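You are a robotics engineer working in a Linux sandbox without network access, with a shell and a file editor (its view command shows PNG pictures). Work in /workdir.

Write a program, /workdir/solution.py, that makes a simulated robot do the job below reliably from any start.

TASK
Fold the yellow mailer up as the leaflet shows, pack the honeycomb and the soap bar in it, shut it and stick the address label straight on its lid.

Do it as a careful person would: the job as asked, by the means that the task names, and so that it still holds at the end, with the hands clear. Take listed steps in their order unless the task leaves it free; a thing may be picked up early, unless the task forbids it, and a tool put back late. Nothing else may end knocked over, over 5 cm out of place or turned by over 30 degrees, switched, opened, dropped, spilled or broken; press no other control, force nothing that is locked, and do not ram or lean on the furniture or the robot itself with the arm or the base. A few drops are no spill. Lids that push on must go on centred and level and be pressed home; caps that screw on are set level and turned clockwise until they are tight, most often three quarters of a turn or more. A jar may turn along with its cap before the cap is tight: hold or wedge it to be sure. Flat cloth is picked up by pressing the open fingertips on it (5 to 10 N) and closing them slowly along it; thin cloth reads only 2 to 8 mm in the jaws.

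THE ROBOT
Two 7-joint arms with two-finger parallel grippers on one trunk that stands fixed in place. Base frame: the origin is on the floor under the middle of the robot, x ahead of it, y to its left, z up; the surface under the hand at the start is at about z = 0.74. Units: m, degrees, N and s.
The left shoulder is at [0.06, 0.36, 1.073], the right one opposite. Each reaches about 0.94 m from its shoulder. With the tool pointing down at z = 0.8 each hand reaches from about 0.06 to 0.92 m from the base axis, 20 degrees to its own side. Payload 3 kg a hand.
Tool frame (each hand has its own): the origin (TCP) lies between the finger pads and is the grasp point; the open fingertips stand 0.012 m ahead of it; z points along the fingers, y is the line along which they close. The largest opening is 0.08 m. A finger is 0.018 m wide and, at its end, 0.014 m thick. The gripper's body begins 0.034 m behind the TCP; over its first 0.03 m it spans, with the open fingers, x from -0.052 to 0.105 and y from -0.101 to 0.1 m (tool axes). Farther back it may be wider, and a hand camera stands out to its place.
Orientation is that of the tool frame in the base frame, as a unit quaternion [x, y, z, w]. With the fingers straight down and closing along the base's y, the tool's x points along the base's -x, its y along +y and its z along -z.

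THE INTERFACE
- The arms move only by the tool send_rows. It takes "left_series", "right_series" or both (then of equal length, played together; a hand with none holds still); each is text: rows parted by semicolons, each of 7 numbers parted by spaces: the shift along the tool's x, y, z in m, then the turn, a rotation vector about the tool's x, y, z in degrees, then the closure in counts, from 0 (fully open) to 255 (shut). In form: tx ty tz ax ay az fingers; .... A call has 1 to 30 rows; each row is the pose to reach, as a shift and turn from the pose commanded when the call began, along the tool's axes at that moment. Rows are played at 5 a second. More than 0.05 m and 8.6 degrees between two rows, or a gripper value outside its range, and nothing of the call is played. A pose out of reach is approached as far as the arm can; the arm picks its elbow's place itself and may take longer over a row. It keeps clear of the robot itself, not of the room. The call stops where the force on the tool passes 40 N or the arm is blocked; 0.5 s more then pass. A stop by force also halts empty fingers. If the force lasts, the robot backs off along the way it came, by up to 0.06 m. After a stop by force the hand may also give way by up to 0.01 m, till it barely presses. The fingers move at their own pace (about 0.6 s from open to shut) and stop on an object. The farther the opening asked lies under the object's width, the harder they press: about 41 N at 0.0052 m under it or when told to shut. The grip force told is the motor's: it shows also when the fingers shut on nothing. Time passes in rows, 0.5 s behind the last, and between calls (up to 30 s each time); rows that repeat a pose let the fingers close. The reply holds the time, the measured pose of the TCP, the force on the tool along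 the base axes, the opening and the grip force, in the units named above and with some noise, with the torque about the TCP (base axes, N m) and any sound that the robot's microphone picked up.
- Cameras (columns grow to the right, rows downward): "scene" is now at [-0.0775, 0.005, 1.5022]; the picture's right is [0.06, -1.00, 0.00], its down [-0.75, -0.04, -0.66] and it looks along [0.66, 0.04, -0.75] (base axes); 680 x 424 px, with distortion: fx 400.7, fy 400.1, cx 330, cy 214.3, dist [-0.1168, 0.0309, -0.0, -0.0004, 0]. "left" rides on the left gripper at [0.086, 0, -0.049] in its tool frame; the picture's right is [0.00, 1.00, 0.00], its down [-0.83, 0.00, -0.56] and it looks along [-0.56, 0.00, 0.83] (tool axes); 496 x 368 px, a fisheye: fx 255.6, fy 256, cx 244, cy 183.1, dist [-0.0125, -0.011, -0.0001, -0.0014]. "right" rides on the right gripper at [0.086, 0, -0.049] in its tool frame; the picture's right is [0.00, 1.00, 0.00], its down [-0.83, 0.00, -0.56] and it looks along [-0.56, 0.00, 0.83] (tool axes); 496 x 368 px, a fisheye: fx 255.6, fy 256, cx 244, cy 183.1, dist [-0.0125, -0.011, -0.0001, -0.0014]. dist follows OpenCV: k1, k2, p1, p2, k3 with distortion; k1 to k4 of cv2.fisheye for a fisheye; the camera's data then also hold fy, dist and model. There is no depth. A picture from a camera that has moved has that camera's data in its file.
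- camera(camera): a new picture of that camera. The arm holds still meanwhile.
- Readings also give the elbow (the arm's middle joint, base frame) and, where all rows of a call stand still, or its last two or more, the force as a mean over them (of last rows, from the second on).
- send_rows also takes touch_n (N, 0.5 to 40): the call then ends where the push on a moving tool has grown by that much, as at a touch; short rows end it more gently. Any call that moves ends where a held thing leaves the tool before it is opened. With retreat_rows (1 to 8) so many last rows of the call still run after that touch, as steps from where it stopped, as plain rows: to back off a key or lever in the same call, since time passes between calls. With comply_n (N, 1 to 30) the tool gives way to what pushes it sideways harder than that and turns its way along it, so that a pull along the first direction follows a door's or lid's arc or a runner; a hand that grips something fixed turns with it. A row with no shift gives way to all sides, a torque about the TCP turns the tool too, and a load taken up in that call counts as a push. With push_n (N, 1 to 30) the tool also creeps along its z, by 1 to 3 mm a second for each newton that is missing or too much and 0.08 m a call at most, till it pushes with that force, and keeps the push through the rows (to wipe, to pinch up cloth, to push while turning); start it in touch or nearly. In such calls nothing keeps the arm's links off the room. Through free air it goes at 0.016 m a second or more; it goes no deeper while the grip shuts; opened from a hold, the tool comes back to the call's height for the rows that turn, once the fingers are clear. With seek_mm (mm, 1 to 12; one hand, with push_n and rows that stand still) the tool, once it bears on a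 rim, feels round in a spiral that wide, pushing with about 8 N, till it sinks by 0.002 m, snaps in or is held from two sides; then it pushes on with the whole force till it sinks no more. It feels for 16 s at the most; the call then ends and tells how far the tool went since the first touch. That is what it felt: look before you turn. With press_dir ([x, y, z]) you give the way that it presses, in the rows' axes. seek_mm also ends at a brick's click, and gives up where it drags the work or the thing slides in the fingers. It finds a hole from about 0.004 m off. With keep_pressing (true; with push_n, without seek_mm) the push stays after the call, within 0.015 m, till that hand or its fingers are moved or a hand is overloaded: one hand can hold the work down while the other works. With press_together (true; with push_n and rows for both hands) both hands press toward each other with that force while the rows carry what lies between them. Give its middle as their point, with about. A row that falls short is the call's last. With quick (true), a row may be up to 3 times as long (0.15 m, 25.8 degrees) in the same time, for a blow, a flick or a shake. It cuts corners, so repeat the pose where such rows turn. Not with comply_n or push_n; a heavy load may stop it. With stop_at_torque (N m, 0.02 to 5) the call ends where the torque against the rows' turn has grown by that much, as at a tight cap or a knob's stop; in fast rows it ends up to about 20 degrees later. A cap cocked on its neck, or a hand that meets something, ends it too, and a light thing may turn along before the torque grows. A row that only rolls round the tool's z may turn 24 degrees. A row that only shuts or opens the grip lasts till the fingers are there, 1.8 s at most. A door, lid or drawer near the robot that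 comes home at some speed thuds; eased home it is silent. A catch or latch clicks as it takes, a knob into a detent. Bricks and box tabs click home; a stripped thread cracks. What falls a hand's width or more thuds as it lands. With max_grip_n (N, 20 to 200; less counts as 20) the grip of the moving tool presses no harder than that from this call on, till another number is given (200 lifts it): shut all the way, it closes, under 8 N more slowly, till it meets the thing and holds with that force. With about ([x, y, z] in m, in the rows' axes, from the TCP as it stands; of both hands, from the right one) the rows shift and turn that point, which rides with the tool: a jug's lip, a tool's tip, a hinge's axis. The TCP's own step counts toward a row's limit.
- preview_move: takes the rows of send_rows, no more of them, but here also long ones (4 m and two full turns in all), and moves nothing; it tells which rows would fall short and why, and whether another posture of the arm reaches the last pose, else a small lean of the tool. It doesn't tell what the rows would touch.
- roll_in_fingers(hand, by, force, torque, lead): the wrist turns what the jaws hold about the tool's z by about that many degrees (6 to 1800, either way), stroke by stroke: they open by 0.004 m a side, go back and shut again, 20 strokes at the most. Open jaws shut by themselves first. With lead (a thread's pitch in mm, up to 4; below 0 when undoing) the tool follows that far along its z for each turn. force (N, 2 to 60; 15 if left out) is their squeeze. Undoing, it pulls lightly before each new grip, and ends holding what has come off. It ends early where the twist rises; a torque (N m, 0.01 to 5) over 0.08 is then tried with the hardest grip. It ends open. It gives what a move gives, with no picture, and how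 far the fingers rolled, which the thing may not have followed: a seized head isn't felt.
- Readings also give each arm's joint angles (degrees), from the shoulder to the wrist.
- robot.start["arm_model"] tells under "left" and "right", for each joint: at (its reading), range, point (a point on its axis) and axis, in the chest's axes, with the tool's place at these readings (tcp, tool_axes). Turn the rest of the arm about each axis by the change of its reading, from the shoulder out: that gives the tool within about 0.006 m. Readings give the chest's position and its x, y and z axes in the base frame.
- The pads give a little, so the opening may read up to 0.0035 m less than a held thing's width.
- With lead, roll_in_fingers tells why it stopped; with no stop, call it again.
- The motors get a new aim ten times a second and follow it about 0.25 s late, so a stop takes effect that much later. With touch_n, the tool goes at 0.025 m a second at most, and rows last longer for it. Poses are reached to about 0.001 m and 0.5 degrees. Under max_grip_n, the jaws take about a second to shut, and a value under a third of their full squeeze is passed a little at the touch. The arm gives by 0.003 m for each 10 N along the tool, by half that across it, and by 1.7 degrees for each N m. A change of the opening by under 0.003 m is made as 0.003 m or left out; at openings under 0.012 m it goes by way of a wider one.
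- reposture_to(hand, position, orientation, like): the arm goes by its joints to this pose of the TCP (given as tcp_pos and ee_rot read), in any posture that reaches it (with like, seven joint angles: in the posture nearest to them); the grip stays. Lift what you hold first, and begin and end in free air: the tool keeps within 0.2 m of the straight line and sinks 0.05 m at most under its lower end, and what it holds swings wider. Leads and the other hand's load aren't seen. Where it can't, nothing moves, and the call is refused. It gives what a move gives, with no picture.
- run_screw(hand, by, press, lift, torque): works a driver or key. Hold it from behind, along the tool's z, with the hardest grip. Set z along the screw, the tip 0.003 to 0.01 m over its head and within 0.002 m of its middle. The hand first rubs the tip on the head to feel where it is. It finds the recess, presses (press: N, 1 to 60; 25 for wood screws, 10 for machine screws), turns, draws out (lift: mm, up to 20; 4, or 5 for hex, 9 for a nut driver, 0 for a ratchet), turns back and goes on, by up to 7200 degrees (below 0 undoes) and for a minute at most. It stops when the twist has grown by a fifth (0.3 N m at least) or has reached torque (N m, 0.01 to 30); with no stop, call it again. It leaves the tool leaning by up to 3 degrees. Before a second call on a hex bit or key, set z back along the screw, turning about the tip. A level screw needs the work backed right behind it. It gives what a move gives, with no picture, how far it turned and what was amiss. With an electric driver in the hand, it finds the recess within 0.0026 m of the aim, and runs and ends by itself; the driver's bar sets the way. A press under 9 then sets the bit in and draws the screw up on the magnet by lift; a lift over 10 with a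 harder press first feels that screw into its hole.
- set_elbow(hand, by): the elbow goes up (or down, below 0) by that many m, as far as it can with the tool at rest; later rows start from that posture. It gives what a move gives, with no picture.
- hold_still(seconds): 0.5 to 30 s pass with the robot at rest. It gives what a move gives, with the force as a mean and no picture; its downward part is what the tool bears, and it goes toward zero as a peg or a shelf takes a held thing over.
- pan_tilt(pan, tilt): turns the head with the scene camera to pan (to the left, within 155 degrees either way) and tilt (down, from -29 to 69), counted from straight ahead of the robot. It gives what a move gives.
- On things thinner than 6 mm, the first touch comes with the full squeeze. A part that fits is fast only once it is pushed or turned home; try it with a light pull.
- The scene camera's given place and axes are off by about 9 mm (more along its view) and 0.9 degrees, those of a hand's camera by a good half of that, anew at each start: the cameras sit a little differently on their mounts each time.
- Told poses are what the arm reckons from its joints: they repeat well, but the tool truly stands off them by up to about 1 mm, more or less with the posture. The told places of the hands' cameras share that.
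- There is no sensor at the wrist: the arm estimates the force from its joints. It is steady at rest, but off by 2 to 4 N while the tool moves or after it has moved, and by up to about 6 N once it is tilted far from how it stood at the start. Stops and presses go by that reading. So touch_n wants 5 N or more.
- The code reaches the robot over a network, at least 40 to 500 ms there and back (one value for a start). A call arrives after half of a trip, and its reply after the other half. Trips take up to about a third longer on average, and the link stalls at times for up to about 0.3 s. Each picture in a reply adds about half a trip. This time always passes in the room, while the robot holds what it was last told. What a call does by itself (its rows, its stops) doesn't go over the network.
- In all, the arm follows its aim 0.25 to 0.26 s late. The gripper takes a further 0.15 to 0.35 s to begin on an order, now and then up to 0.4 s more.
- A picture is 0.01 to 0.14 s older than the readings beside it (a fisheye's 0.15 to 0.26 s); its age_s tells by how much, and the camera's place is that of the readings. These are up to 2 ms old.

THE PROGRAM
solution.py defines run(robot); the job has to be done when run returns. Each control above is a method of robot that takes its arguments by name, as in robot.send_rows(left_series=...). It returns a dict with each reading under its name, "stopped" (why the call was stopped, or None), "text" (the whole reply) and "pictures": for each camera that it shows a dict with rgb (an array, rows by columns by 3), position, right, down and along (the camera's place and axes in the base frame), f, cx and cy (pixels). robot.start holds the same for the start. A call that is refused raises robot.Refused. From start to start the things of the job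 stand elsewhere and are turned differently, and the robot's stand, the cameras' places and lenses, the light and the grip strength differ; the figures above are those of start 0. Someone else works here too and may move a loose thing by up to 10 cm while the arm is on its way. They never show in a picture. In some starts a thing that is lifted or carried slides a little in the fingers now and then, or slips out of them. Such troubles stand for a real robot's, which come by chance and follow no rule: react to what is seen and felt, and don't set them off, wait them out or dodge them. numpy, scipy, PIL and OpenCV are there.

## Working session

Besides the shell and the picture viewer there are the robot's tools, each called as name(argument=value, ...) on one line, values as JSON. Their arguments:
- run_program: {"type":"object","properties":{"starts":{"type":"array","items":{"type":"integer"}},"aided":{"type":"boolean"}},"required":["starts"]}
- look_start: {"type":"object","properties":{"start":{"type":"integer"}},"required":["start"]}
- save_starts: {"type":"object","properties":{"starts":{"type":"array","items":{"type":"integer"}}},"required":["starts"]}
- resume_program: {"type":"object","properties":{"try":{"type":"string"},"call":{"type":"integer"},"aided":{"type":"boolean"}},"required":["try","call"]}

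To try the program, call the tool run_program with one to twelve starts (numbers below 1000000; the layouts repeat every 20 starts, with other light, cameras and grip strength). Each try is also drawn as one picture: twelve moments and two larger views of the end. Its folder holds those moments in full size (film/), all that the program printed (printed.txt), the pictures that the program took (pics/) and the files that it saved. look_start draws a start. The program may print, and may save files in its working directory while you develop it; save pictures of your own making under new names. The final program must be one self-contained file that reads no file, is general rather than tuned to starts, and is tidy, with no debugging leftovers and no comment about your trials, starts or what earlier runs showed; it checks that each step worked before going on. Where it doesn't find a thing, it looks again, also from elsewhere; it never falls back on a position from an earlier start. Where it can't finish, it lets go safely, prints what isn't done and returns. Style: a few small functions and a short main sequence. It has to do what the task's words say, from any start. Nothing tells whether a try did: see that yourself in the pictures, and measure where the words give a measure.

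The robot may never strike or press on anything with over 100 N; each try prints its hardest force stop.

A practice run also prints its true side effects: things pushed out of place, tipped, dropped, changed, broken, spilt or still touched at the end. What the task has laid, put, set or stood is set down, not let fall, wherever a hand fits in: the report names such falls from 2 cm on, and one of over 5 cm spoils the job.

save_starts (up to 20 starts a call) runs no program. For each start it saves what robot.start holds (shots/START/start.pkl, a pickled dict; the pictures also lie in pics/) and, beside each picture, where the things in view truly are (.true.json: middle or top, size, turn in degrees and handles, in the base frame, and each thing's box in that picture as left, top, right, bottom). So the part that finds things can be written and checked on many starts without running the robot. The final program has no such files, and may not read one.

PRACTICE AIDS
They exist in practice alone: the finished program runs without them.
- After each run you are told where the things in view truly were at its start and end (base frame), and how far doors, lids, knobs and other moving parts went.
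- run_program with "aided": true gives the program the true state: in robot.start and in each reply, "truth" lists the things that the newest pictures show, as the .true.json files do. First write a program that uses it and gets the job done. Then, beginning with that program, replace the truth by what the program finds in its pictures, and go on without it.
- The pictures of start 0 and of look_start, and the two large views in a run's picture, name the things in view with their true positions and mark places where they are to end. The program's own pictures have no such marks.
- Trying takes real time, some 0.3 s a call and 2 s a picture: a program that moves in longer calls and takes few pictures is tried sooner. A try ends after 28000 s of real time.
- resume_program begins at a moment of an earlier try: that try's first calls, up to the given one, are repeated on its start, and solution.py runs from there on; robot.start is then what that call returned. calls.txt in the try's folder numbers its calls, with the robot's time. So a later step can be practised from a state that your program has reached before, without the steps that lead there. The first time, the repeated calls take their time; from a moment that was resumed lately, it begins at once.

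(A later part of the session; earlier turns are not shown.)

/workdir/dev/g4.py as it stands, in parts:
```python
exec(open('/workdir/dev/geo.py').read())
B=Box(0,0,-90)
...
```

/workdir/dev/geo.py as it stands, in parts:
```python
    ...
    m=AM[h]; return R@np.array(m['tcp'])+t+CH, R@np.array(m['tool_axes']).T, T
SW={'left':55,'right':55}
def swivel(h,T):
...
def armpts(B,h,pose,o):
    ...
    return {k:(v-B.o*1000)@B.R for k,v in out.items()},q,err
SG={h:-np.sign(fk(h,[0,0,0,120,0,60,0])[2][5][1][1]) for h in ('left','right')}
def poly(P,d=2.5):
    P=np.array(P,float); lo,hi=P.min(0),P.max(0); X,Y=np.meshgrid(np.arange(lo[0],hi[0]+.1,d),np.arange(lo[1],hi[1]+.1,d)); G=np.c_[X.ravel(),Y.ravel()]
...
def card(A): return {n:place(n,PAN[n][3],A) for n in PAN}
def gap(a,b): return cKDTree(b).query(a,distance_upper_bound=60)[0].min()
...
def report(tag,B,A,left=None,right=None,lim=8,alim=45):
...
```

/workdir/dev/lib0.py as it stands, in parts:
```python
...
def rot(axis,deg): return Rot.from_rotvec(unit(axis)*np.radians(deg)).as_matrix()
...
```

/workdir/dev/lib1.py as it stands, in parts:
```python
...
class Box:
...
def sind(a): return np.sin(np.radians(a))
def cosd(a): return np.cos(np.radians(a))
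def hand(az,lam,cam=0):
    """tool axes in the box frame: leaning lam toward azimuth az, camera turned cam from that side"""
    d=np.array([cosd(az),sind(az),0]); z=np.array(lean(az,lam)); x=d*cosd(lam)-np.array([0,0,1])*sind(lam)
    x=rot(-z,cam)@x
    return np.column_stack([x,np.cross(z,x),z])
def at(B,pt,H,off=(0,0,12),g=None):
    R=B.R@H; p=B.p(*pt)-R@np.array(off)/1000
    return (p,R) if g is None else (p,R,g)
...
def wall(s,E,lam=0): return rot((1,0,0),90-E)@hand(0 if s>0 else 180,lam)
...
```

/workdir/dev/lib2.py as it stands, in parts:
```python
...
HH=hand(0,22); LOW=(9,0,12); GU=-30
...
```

View /tmp/v.png

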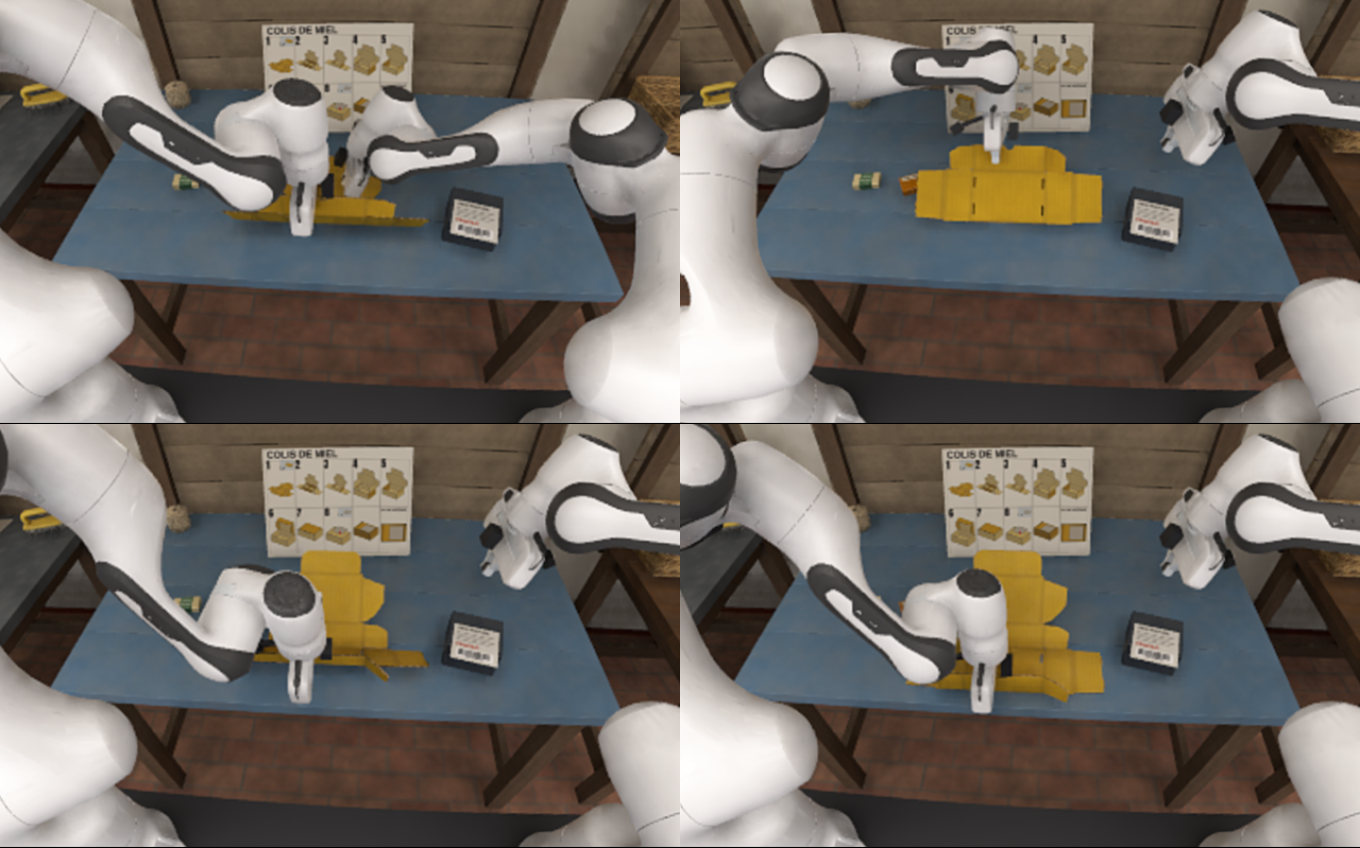

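```bash
cd /workdir
python3 - <<'EOF'
s=open('/workdir/dev/geo.py').read()
s=s.replace("for h in ('left','right')}\ndef poly","for h in ('left','right')}; SG['right']*=-1\ndef poly").replace("SW={'left':55,'right':55}","SW={'left':42,'right':48}")
open('/workdir/dev/geo.py','w').write(s)
EOF
cat >> dev/lib2.py <<'EOF'
def hold_pose(B,s,E=90,roll=0,g=None,d=44,back=0):
    """hand s (+1 right) on the front wall; the box rolled onto its far side crease by roll"""
    Q=rot((0,1,0),-s*roll); o=np.array([-s*88.5,0,1.5]); H=Q@wall(s,E,25)
    return at(B,o+Q@(np.array([s*55,-61.5-d*cosd(E),1.5+d*sind(E)])-o),H,(0,0,back),g)
def ear_pose(B,s,a,back,wallang=90,r=40,h=42,lam=30,az=0):
    """shut fingertip of hand s against an ear folded to a"""
    k=np.hypot(9*sind(a),14*cosd(a))+3
    x=85+r*cosd(a)+k*sind(a); t=r*sind(a)-k*cosd(a)
    v=61.5+h*cosd(wallang)-t*sind(wallang); w=1.5+h*sind(wallang)+t*cosd(wallang)
    return at(B,(s*x,v if back else -v,w),hand(az if s>0 else 180-az,lam),(0,0,12))
EOF
cat > dev/g3.py <<'EOF'
exec(open('/workdir/dev/geo.py').read()); exec(open('/workdir/dev/lib2.py').read())
B=Box(0.47,0.06,-90)
def tilted(be,A):
    # card in a frame where the back wall lies flat
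    Q=rot((1,0,0),-be); o=np.array([0,61.5,1.5]); return {n:(c-o)@Q.T+o for n,c in card(A).items()}
import types
for hv,be in ((200,80),(200,100),(250,80),(250,100)):
    C=tilted(be,{'B':be,'F':60-.6*be}); S,q,e=armpts(B,'right',at(B,(45,hv,3),HH,LOW),0)
    print(hv,be,sorted((round(gap(c,v),0),k,n) for k,v in S.items() for n,c in C.items() if n in('rfe','F','Ro','Ri'))[:2])
L=(hold_pose(B,-1),3)
for a in (-5,45,90,120,150):
    report('fe%d'%a,B,{'F':90,'B':63,'rfe':max(a,0)},L,(ear_pose(B,1,a,False),0),lim=6,alim=50)
for a,wa,az in ((-8,63,0),(0,75,0),(45,75,0),(90,68,-30),(120,63,-45),(150,63,-50)):
    report('be%d'%a,B,{'F':90,'B':wa,'rfe':82,'rbe':max(a,0)},L,(ear_pose(B,1,a,True,wa,h=36,lam=42,az=az),0),lim=6,alim=50)
for (u,w,o,A) in ((200,35,62,(28,0,0)),(120,100,62,(65,10,10)),(55,100,62,(88,20,20)),(47,66,62,(90,45,45)),(50,50,62,(90,57,57)),(80,22,10,(90,90,90))):
    R=at(B,(u,-5,w),hand(-90,0),(0,-o/2*np.sign(hand(-90,0)[0,1]),12))
    report('roll%d'%u,B,{'F':90,'B':63,'rfe':90,'rbe':90,'Ro':A[0],'Rt':A[1],'Ri':A[2]},L,(R,o),lim=6,alim=50)
SHOWQ=True
for r in (0,35,70): report('tip%d'%r,B,None,(hold_pose(B,-1,82,r),3),(at(B,(460,30,260),hand(0,0)),0))
EOF
python3 dev/g3.py
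```

```text
200 80 [(np.float64(1.0), 'l5', 'rfe'), (np.float64(2.0), 'l5', 'F')]
200 100 [(np.float64(1.0), 'l5', 'rfe'), (np.float64(3.0), 'l5', 'F')]
250 80 [(np.float64(31.0), 'l5', 'F'), (np.float64(31.0), 'l5', 'rfe')]
250 100 [(np.float64(1.0), 'l5', 'F'), (np.float64(1.0), 'l5', 'rfe')]
fe-5: l.body/F 4 l.fin/F 0 r.fin/rfe 1 | 
fe45: l.body/F 4 l.fin/F 0 r.fin/rfe -1 | 
fe90: l.body/F 4 l.fin/F 0 r.fin/rfe 3 | 
fe120: l.body/F 4 l.fin/F 0 r.fin/rfe -1 | 
fe150: l.body/F 4 l.fin/F 0 r.fin/rfe -1 | 
be-8: l.body/F 4 l.fin/F 0 r.conn/rw -1 r.cam/table -4 r.fin/rbe -1 | 
be0: l.body/F 4 l.fin/F 0 r.conn/rw -1 r.cam/table 4 r.fin/rbe -1 | 
be45: l.body/F 4 l.fin/F 0 r.fin/rbe -1 | 
be90: l.body/F 4 l.fin/F 0 r.fin/rbe -1 | 
be120: l.body/F 4 l.fin/F 0 r.fin/rbe 3 | conn-body 45
be150: l.body/F 4 l.fin/F 0 | conn-body 26 body-body 47
roll200: l.body/F 4 l.fin/F 0 r.fin/Ri -1 | 
roll120: l.body/F 4 l.fin/F 0 r.fin/Ri -1 | 
roll55: l.body/F 4 l.fin/F 0 r.fin/Ri -1 | conn-body 37
roll47: l.body/F 4 l.fin/F 0 r.fin/Ri -1 | conn-body 25 body-body 38
roll50: l.body/F 4 l.fin/F 0 r.fin/Ri -1 | conn-body 24 body-body 36
roll80: l.body/F 4 l.fin/F 0 r.body/Ro 2 r.body/Rt 2 r.body/Ri 2 r.fin/rfe 4 r.fin/Ro -0 r.fin/Rt 0 r.fin/Ri 0 | conn-body 21 body-body 38
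tip0: l[-46,50,54,145,-111,14,13] r[-108,47,109,140,-48,69,-59] | 
tip35: l[-37,43,79,140,-70,60,-2] r[-108,47,109,140,-48,69,-59] | 
tip70: l[7,49,62,105,-58,104,-5] r[-108,47,109,140,-48,69,-59] | 
```

```bash
cd /workdir && ls -la . dev && cat dev/lib0.py dev/lib1.py dev/lib2.py dev/e16.py
```

```text
.:
total 48
drwxr-xr-x  7 agent agent  4096 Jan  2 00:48 .
drwxr-xr-x 22 root  root   4096 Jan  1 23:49 ..
drwxr-xr-x  2 agent agent  4096 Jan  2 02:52 dev
drwxr-xr-x  2 agent agent  4096 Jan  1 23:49 pics
drwxr-xr-x 32 agent agent  4096 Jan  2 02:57 runs
drwxr-xr-x 22 agent agent  4096 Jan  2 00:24 shots
-rw-r--r--  1 agent agent 10418 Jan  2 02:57 solution.py
drwxr-xr-x  3 agent agent  4096 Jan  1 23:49 start0

dev:
total 120
drwxr-xr-x 2 agent agent 4096 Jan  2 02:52 .
drwxr-xr-x 7 agent agent 4096 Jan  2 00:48 ..
-rw-r--r-- 1 agent agent 1331 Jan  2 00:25 e1.py
-rw-r--r-- 1 agent agent 2834 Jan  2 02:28 e10.py
-rw-r--r-- 1 agent agent 1379 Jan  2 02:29 e11.py
-rw-r--r-- 1 agent agent 1134 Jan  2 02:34 e12.py
-rw-r--r-- 1 agent agent 2803 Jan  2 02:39 e13.py
-rw-r--r-- 1 agent agent 1258 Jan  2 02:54 e14.py
-rw-r--r-- 1 agent agent 2532 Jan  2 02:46 e15.py
-rw-r--r-- 1 agent agent  178 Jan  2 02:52 e16.py
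-rw-r--r-- 1 agent agent 1140 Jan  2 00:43 e2.py
-rw-r--r-- 1 agent agent 1001 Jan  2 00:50 e3.py
-rw-r--r-- 1 agent agent 1755 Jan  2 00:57 e4.py
-rw-r--r-- 1 agent agent 1886 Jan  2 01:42 e5.py
-rw-r--r-- 1 agent agent 1650 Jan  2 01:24 e6.py
-rw-r--r-- 1 agent agent 1394 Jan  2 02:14 e7.py
-rw-r--r-- 1 agent agent 2386 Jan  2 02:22 e8.py
-rw-r--r-- 1 agent agent  686 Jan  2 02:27 e9.py
-rw-r--r-- 1 agent agent  740 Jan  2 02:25 g1.py
-rw-r--r-- 1 agent agent  664 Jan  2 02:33 g2.py
-rw-r--r-- 1 agent agent 1362 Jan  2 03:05 g3.py
-rw-r--r-- 1 agent agent  253 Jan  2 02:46 g4.py
-rw-r--r-- 1 agent agent 7342 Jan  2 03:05 geo.py
-rw-r--r-- 1 agent agent 2296 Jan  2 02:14 lib0.py
-rw-r--r-- 1 agent agent 4459 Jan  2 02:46 lib1.py
-rw-r--r-- 1 agent agent 4170 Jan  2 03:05 lib2.py
-rw-r--r-- 1 agent agent 1118 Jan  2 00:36 vis0.py
import numpy as np, json, time, os, sys
from scipy.spatial.transform import Rotation as Rot, Slerp
import cv2
np.set_printoptions(precision=4, suppress=True, linewidth=160)

def unit(v):
    v=np.asarray(v,float); return v/np.linalg.norm(v)
def frame(z, y):
    z=unit(z); y=np.asarray(y,float); y=unit(y-z*(y@z)); return np.column_stack([np.cross(y,z),y,z])
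def rot(axis,deg): return Rot.from_rotvec(unit(axis)*np.radians(deg)).as_matrix()
DOWN=frame([0,0,-1],[0,1,0])

class Bot:
    def __init__(s, robot):
        s.r=robot; s.last=robot.start; s.cmd={}; s.grip={}
        for h in ('left','right'):
            s.sync(h); s.grip[h]=int(np.clip(round(255*(1-s.last[h+'_opening']/0.08)),0,255))
    def pose(s,h):
        return np.array(s.last[h+'_tcp_pos']), Rot.from_quat(s.last[h+'_ee_rot']).as_matrix()
    def sync(s,h): s.cmd[h]=s.pose(h)
    def interp(s,h,ways,step,astep):
        p,R=s.cmd[h]; out=[]; g=s.grip[h]
        for w in ways:
            q,Q=np.asarray(w[0],float),w[1]
            if len(w)>2: g=w[2]
            rv=Rot.from_matrix(R.T@Q).as_rotvec()
            n=max(1,int(np.ceil(max(np.linalg.norm(q-p)/step,np.degrees(np.linalg.norm(rv))/astep))))
            for i in range(1,n+1): out.append((p+(q-p)*i/n,R@Rot.from_rotvec(rv*i/n).as_matrix(),g))
            p,R=q,Q
        return out
    def text(s,h,rows):
        p,R=s.cmd[h]
        return '; '.join(' '.join('%.5f'%v for v in np.r_[R.T@(q-p),Rot.from_matrix(R.T@Q).as_rotvec(degrees=True)])+' %d'%g for q,Q,g in rows)
    def go(s,step=0.04,astep=8,left=None,right=None,**kw):
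        P={h:s.interp(h,w,step,astep) for h,w in (('left',left),('right',right)) if w}
        n=max(len(v) for v in P.values())
        for h in P: P[h]+= [P[h][-1]]*(n-len(P[h]))
        for i in range(0,n,20):
            a={h+'_series':s.text(h,P[h][i:i+20]) for h in P}
            s.last=s.r.send_rows(**a,**kw)
            for h in P:
                q,Q,g=P[h][min(n,i+20)-1]; s.cmd[h]=(q,Q); s.grip[h]=g
            if s.last['stopped']:
                for h in ('left','right'): s.sync(h)
                break
            if 'short by' in s.last['text']:
                for h in ('left','right'):
                    if h+' hand out of reach' in s.last['text']: s.sync(h)
                break
        return s.last
TIP=0.012
JQ=[]
SHORT={'front wall':'F','back wall':'B','left front ear':'lfe','right front ear':'rfe','left back ear':'lbe','right back ear':'rbe','left outer wall':'Lo','left wall top':'Lt','left inner wall':'Li','right outer wall':'Ro','right wall top':'Rt','right inner wall':'Ri','lid':'lid','left lid wing':'lw','right lid wing':'rw','tuck flap':'tuck'}
def truth(r): return {t['name']:t for t in r.get('truth',[])}
def tstr(r):
    T=truth(r); s=' '.join('%s=%.0f'%(v,T['yellow mailer '+k]['now']) for k,v in SHORT.items() if 'yellow mailer '+k in T and abs(T['yellow mailer '+k]['now'])>=0.5)
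    m=T.get('yellow mailer')
    if m: s+=' | %s y%.0f t%.0f'%(m['centre'],m['yaw'],m['tilt'])
    return s
class Box:
    def __init__(s,x,y,yaw,z=0.74):
        s.o=np.array([x,y,z]); s.R=rot([0,0,1],yaw); s.yaw=yaw
    def p(s,u,v,w): return s.o+s.R@np.array([u,v,w])/1000
    def inv(s,p): return s.R.T@(np.asarray(p)-s.o)*1000
    def tip(s,uvw,z=(0,0,-1),y=(1,0,0),g=None):
        R=s.R@frame(z,y); p=s.p(*uvw)-R[:,2]*TIP
        return (p,R) if g is None else (p,R,g)
def true_box(r):
    T=truth(r); m=T['yellow mailer']; yaw=m['yaw']; c=np.array(m['centre'])
    a=T.get('yellow mailer left outer wall'); b=T.get('yellow mailer right outer wall')
    if a and b:
        d=np.array(b['pivot'])-np.array(a['pivot']); y2=np.degrees(np.arctan2(d[1],d[0])); y2=yaw+(y2-yaw+180)%360-180
        yaw=np.clip(y2,yaw-.5,yaw+.5); c=(c+np.array(a['pivot'])+np.array(b['pivot']))/3
    return Box(c[0],c[1],yaw)
def show(b,B,tag,hands=('left','right')):
    r=b.last; s='%-8s t%.0f '%(tag,r['t'])
    for h in hands:
        p,R=b.pose(h); s+='%s%s F%s '%(h[0],np.round(B.inv(p+R[:,2]*TIP),1).tolist(),np.round(B.R.T@np.array(r[h+'_contact_force']),1).tolist())
    print(s,tstr(r))
    ex=[l for l in r['text'].split('\n') if not any(l.startswith(k) for k in ('t:','left_','right_','chest','head','left joints allow','right joints allow'))]
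    if ex: print('      !',' / '.join(ex)[:400])
def lean(az,deg):
    """tool z for a hand that leans by deg toward azimuth az (box frame)"""
    a,d=np.radians(az),np.radians(deg); return (-np.sin(d)*np.cos(a),-np.sin(d)*np.sin(a),-np.cos(d))
def show2(b,B,tag,h):
    r=b.last; p,R=b.pose(h); e=Rot.from_matrix(R@b.cmd[h][1].T).as_rotvec(degrees=True)
    print('   ',tag,h,'rot err',np.round(B.R.T@e,2).tolist(),'pos err',np.round(B.R.T@(p-b.cmd[h][0])*1000,1).tolist(),'M',np.round(B.R.T@np.array(r[h+'_moment']),2).tolist(),'q',r[h+'_joint angles'])
def sind(a): return np.sin(np.radians(a))
def cosd(a): return np.cos(np.radians(a))
def hand(az,lam,cam=0):
    """tool axes in the box frame: leaning lam toward azimuth az, camera turned cam from that side"""
    d=np.array([cosd(az),sind(az),0]); z=np.array(lean(az,lam)); x=d*cosd(lam)-np.array([0,0,1])*sind(lam)
    x=rot(-z,cam)@x
    return np.column_stack([x,np.cross(z,x),z])
def at(B,pt,H,off=(0,0,12),g=None):
    R=B.R@H; p=B.p(*pt)-R@np.array(off)/1000
    return (p,R) if g is None else (p,R,g)
def where(b,B,h,off=(0,0,12)):
    p,R=b.pose(h); return B.inv(p+R@np.array(off)/1000)
def sh(b,B,tag):
    r=b.last; s='%-7s'%tag
    for h in ('left','right'):
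        p,R=b.pose(h); s+=' %s e%s F%s'%(h[0],np.round(B.R.T@(p-b.cmd[h][0])*1000).astype(int).tolist(),np.round(B.R.T@np.array(r[h+'_contact_force'])).astype(int).tolist())
    print(s.replace(', ',','),tstr(r))
    if JQ: print('      q',*[np.round(r[h+'_joint angles']).astype(int).tolist() for h in JQ])
    ex=[l for l in r['text'].split('\n') if not any(l.startswith(k) for k in ('t:','left_','right_','chest','head','left joints allow','right joints allow','stops so far'))]
    if ex: print('      !',' / '.join(ex)[:300])

def tilt(E,lam=0): return rot((1,0,0),90-E)@hand(0,lam)
def ang(b,n): return truth(b.last)['yellow mailer '+n]['now']
def wall(s,E,lam=0): return rot((1,0,0),90-E)@hand(0 if s>0 else 180,lam)
def look(b):
    b.last=dict(b.last,truth=b.r.camera(camera='scene')['truth']); return true_box(b.last)
def edge(Bk,F,push=0):
    e=np.array([61.5-123*cosd(Bk)-62*cosd(Bk+F),123*sind(Bk)+62*sind(Bk+F)]); return e+push*unit(np.array([61.5,0])-e)
def repost(b,h,p,R,like):
    b.last=b.r.reposture_to(hand=h,position=[float(x) for x in p],orientation=[float(x) for x in Rot.from_matrix(R).as_quat()],like=like); b.sync(h)
def home(b):
    for h,s in (('left',1),('right',-1)): repost(b,h,(0.5,0.4*s,1.0),rot((0,0,1),-90)@hand(90+90*s,0),[-104,54,106,140,-54,72,-55])
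def lag(b,h): return b.pose(h)[0]-b.cmd[h][0]
def feel(b,h,goal,n=5):
    """move toward goal till something stops the hand; True if it did"""
    d=unit(goal[0]-b.cmd[h][0])
    for _ in range(4):
        b.go(step=0.002,touch_n=n,**{h:[goal]})
        if not b.last['stopped']: return False
        p=b.pose(h)[0]; k=(p-goal[0])@d+0.002
        b.go(**{h:[(goal[0]+d*k,goal[1])]*2})
        if -lag(b,h)@d>0.001: return True
    return False
HH=hand(0,22); LOW=(9,0,12); GU=-30
def lift_front(b,B):
    hv=190
    def lp(v,w,E=87,g=None,o=80): return at(B,(GU,v,w),wall(-1,E),(0,-o/2,12),g)
    def pt(t):
        v,w=edge(39*t,14*t**.5,P+t); return lp(v,W+w,np.interp(t,[0,.3,1],[87,74,66]))
    def cmd(): return B.inv(b.cmd['left'][0]+b.cmd['left'][1]@[0,-0.04,0.012])
    b.go(right=[at(B,(GU,hv,150),HH,LOW,255),at(B,(GU,hv,12),HH,LOW)],left=[lp(-128,150,87,0),lp(-128,4)])
    for _ in range(3):
        creep(b,'left',lp(-128,-6))
        W=where(b,B,'left',(0,-40,12))[2]+0.3
        b.go(step=0.003,right=[at(B,(GU,hv,-5),HH,LOW)],left=[lp(-128,W+1),lp(-125,W+.5),lp(-123,W)])
        creep(b,'left',lp(-108,W),0.002,0.0042); P=cmd()[1]+123.5
        b.go(step=0.012,left=[pt(x) for x in (.01,.04,.1,.2,.3)]); sh(b,B,'catch W%.1f P%.1f'%(W,P))
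        if (B.R.T@lag(b,'left'))[1]<-0.002: break
        b.go(left=[lp(-130,35),lp(-128,4)])
    b.go(step=0.012,left=[pt(x) for x in np.linspace(.3,1,11)[1:]]); sh(b,B,'lift')
    b.go(step=0.02,left=[pt(x) for x in (.85,.7,.55,.4)]+[lp(-135,35,62),lp(-135,11,58),lp(-116,11,58)]); sh(b,B,'back')
    creep(b,'left',lp(-88,11,58),0.003); v=cmd()[1]; sh(b,B,'under %.0f'%v)
    b.go(step=0.008,left=[lp(v+2,27,58)])
    b.go(step=0.008,right=[at(B,(GU,hv,8),HH,LOW)])
    b.go(left=[lp(v+2,27,58,255*(1-o/80)) for o in (64,48,32,20,10,0,0,0,0)]); sh(b,B,'grip'); print(b.last['left_opening'],b.last['left_finger_force'])
    b.go(right=[at(B,(GU,hv,60),HH,LOW)])
    return b.last['left_opening']>0.001
def gp(B,s,be,E,g=None,dr=0): return at(B,(GU,61.5-(123-dr)*cosd(be)-s*cosd(E),1.5+(123-dr)*sind(be)+s*sind(E)),wall(-1,E),(0,0,0),g)
def fold_back(b,B):
    b.go(step=0.02,left=[gp(B,58,0,60)])
    creep(b,'left',gp(B,35,0,60),0.002); sh(b,B,'touch')
    s=(where(b,B,'left',(0,0,0))[2]-0.7)/sind(60); print('s',s)
    b.go(left=[gp(B,s,0,60)],right=[at(B,(45,200,60),HH,LOW),at(B,(45,200,12),HH,LOW)])
    b.go(step=0.004,right=[at(B,(45,200,-4),HH,LOW)]); sh(b,B,'hold')
    def EE(x): return 60+x*.4
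    b0=0
    for be in (30,60,80,100):
        b.go(step=0.01,left=[gp(B,s,x,EE(x),dr=3) for x in range(b0+5,be+1,5)]); sh(b,B,'b%d'%be); b0=be
        if 'short by' in b.last['text']: return
    b.go(right=[at(B,(45,200,30),HH,LOW),at(B,(200,200,100),HH,LOW),at(B,(330,100,220),HH,LOW)]); sh(b,B,'free')
    for be in (115,130,145,155):
        b.go(step=0.01,left=[gp(B,s,x,EE(x),dr=4) for x in range(b0+5,be+1,5)]); sh(b,B,'b%d'%be); b0=be
        if b.last['stopped']: break
    b.go(step=0.01,left=[gp(B,s,x,EE(x),dr=1) for x in range(b0-5,84,-5)]); sh(b,B,'back')
    b.go(step=0.01,left=[gp(B,s,x,56+x*.42) for x in range(80,-1,-5)]); sh(b,B,'down')
    b.go(left=[gp(B,s,0,x) for x in range(60,91,5)]); sh(b,B,'up')
    return s
def creep(b,h,goal,step=0.0015,give=0.002):
    p=b.cmd[h][0]; d=unit(goal[0]-p); n=int(np.ceil(np.linalg.norm(goal[0]-p)/step))
    for i in range(1,n+1):
        b.go(**{h:[(p+(goal[0]-p)*i/n,goal[1])]})
        if -lag(b,h)@d>give or b.last['stopped']: return True
    return False
def hold_pose(B,s,E=90,roll=0,g=None,d=44,back=0):
    """hand s (+1 right) on the front wall; the box rolled onto its far side crease by roll"""
    Q=rot((0,1,0),-s*roll); o=np.array([-s*88.5,0,1.5]); H=Q@wall(s,E,25)
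    return at(B,o+Q@(np.array([s*55,-61.5-d*cosd(E),1.5+d*sind(E)])-o),H,(0,0,back),g)
def ear_pose(B,s,a,back,wallang=90,r=40,h=42,lam=30,az=0):
    """shut fingertip of hand s against an ear folded to a"""
    k=np.hypot(9*sind(a),14*cosd(a))+3
    x=85+r*cosd(a)+k*sind(a); t=r*sind(a)-k*cosd(a)
    v=61.5+h*cosd(wallang)-t*sind(wallang); w=1.5+h*sind(wallang)+t*cosd(wallang)
    return at(B,(s*x,v if back else -v,w),hand(az if s>0 else 180-az,lam),(0,0,12))
def run(robot):
    b=Bot(robot); home(b)
    B=look(b)
    if not lift_front(b,B): return
    B=Box(0.47,0.06,-90); JQ[:]=['left']
    fold_back(b,B)
    look(b); sh(b,B,'end')
```

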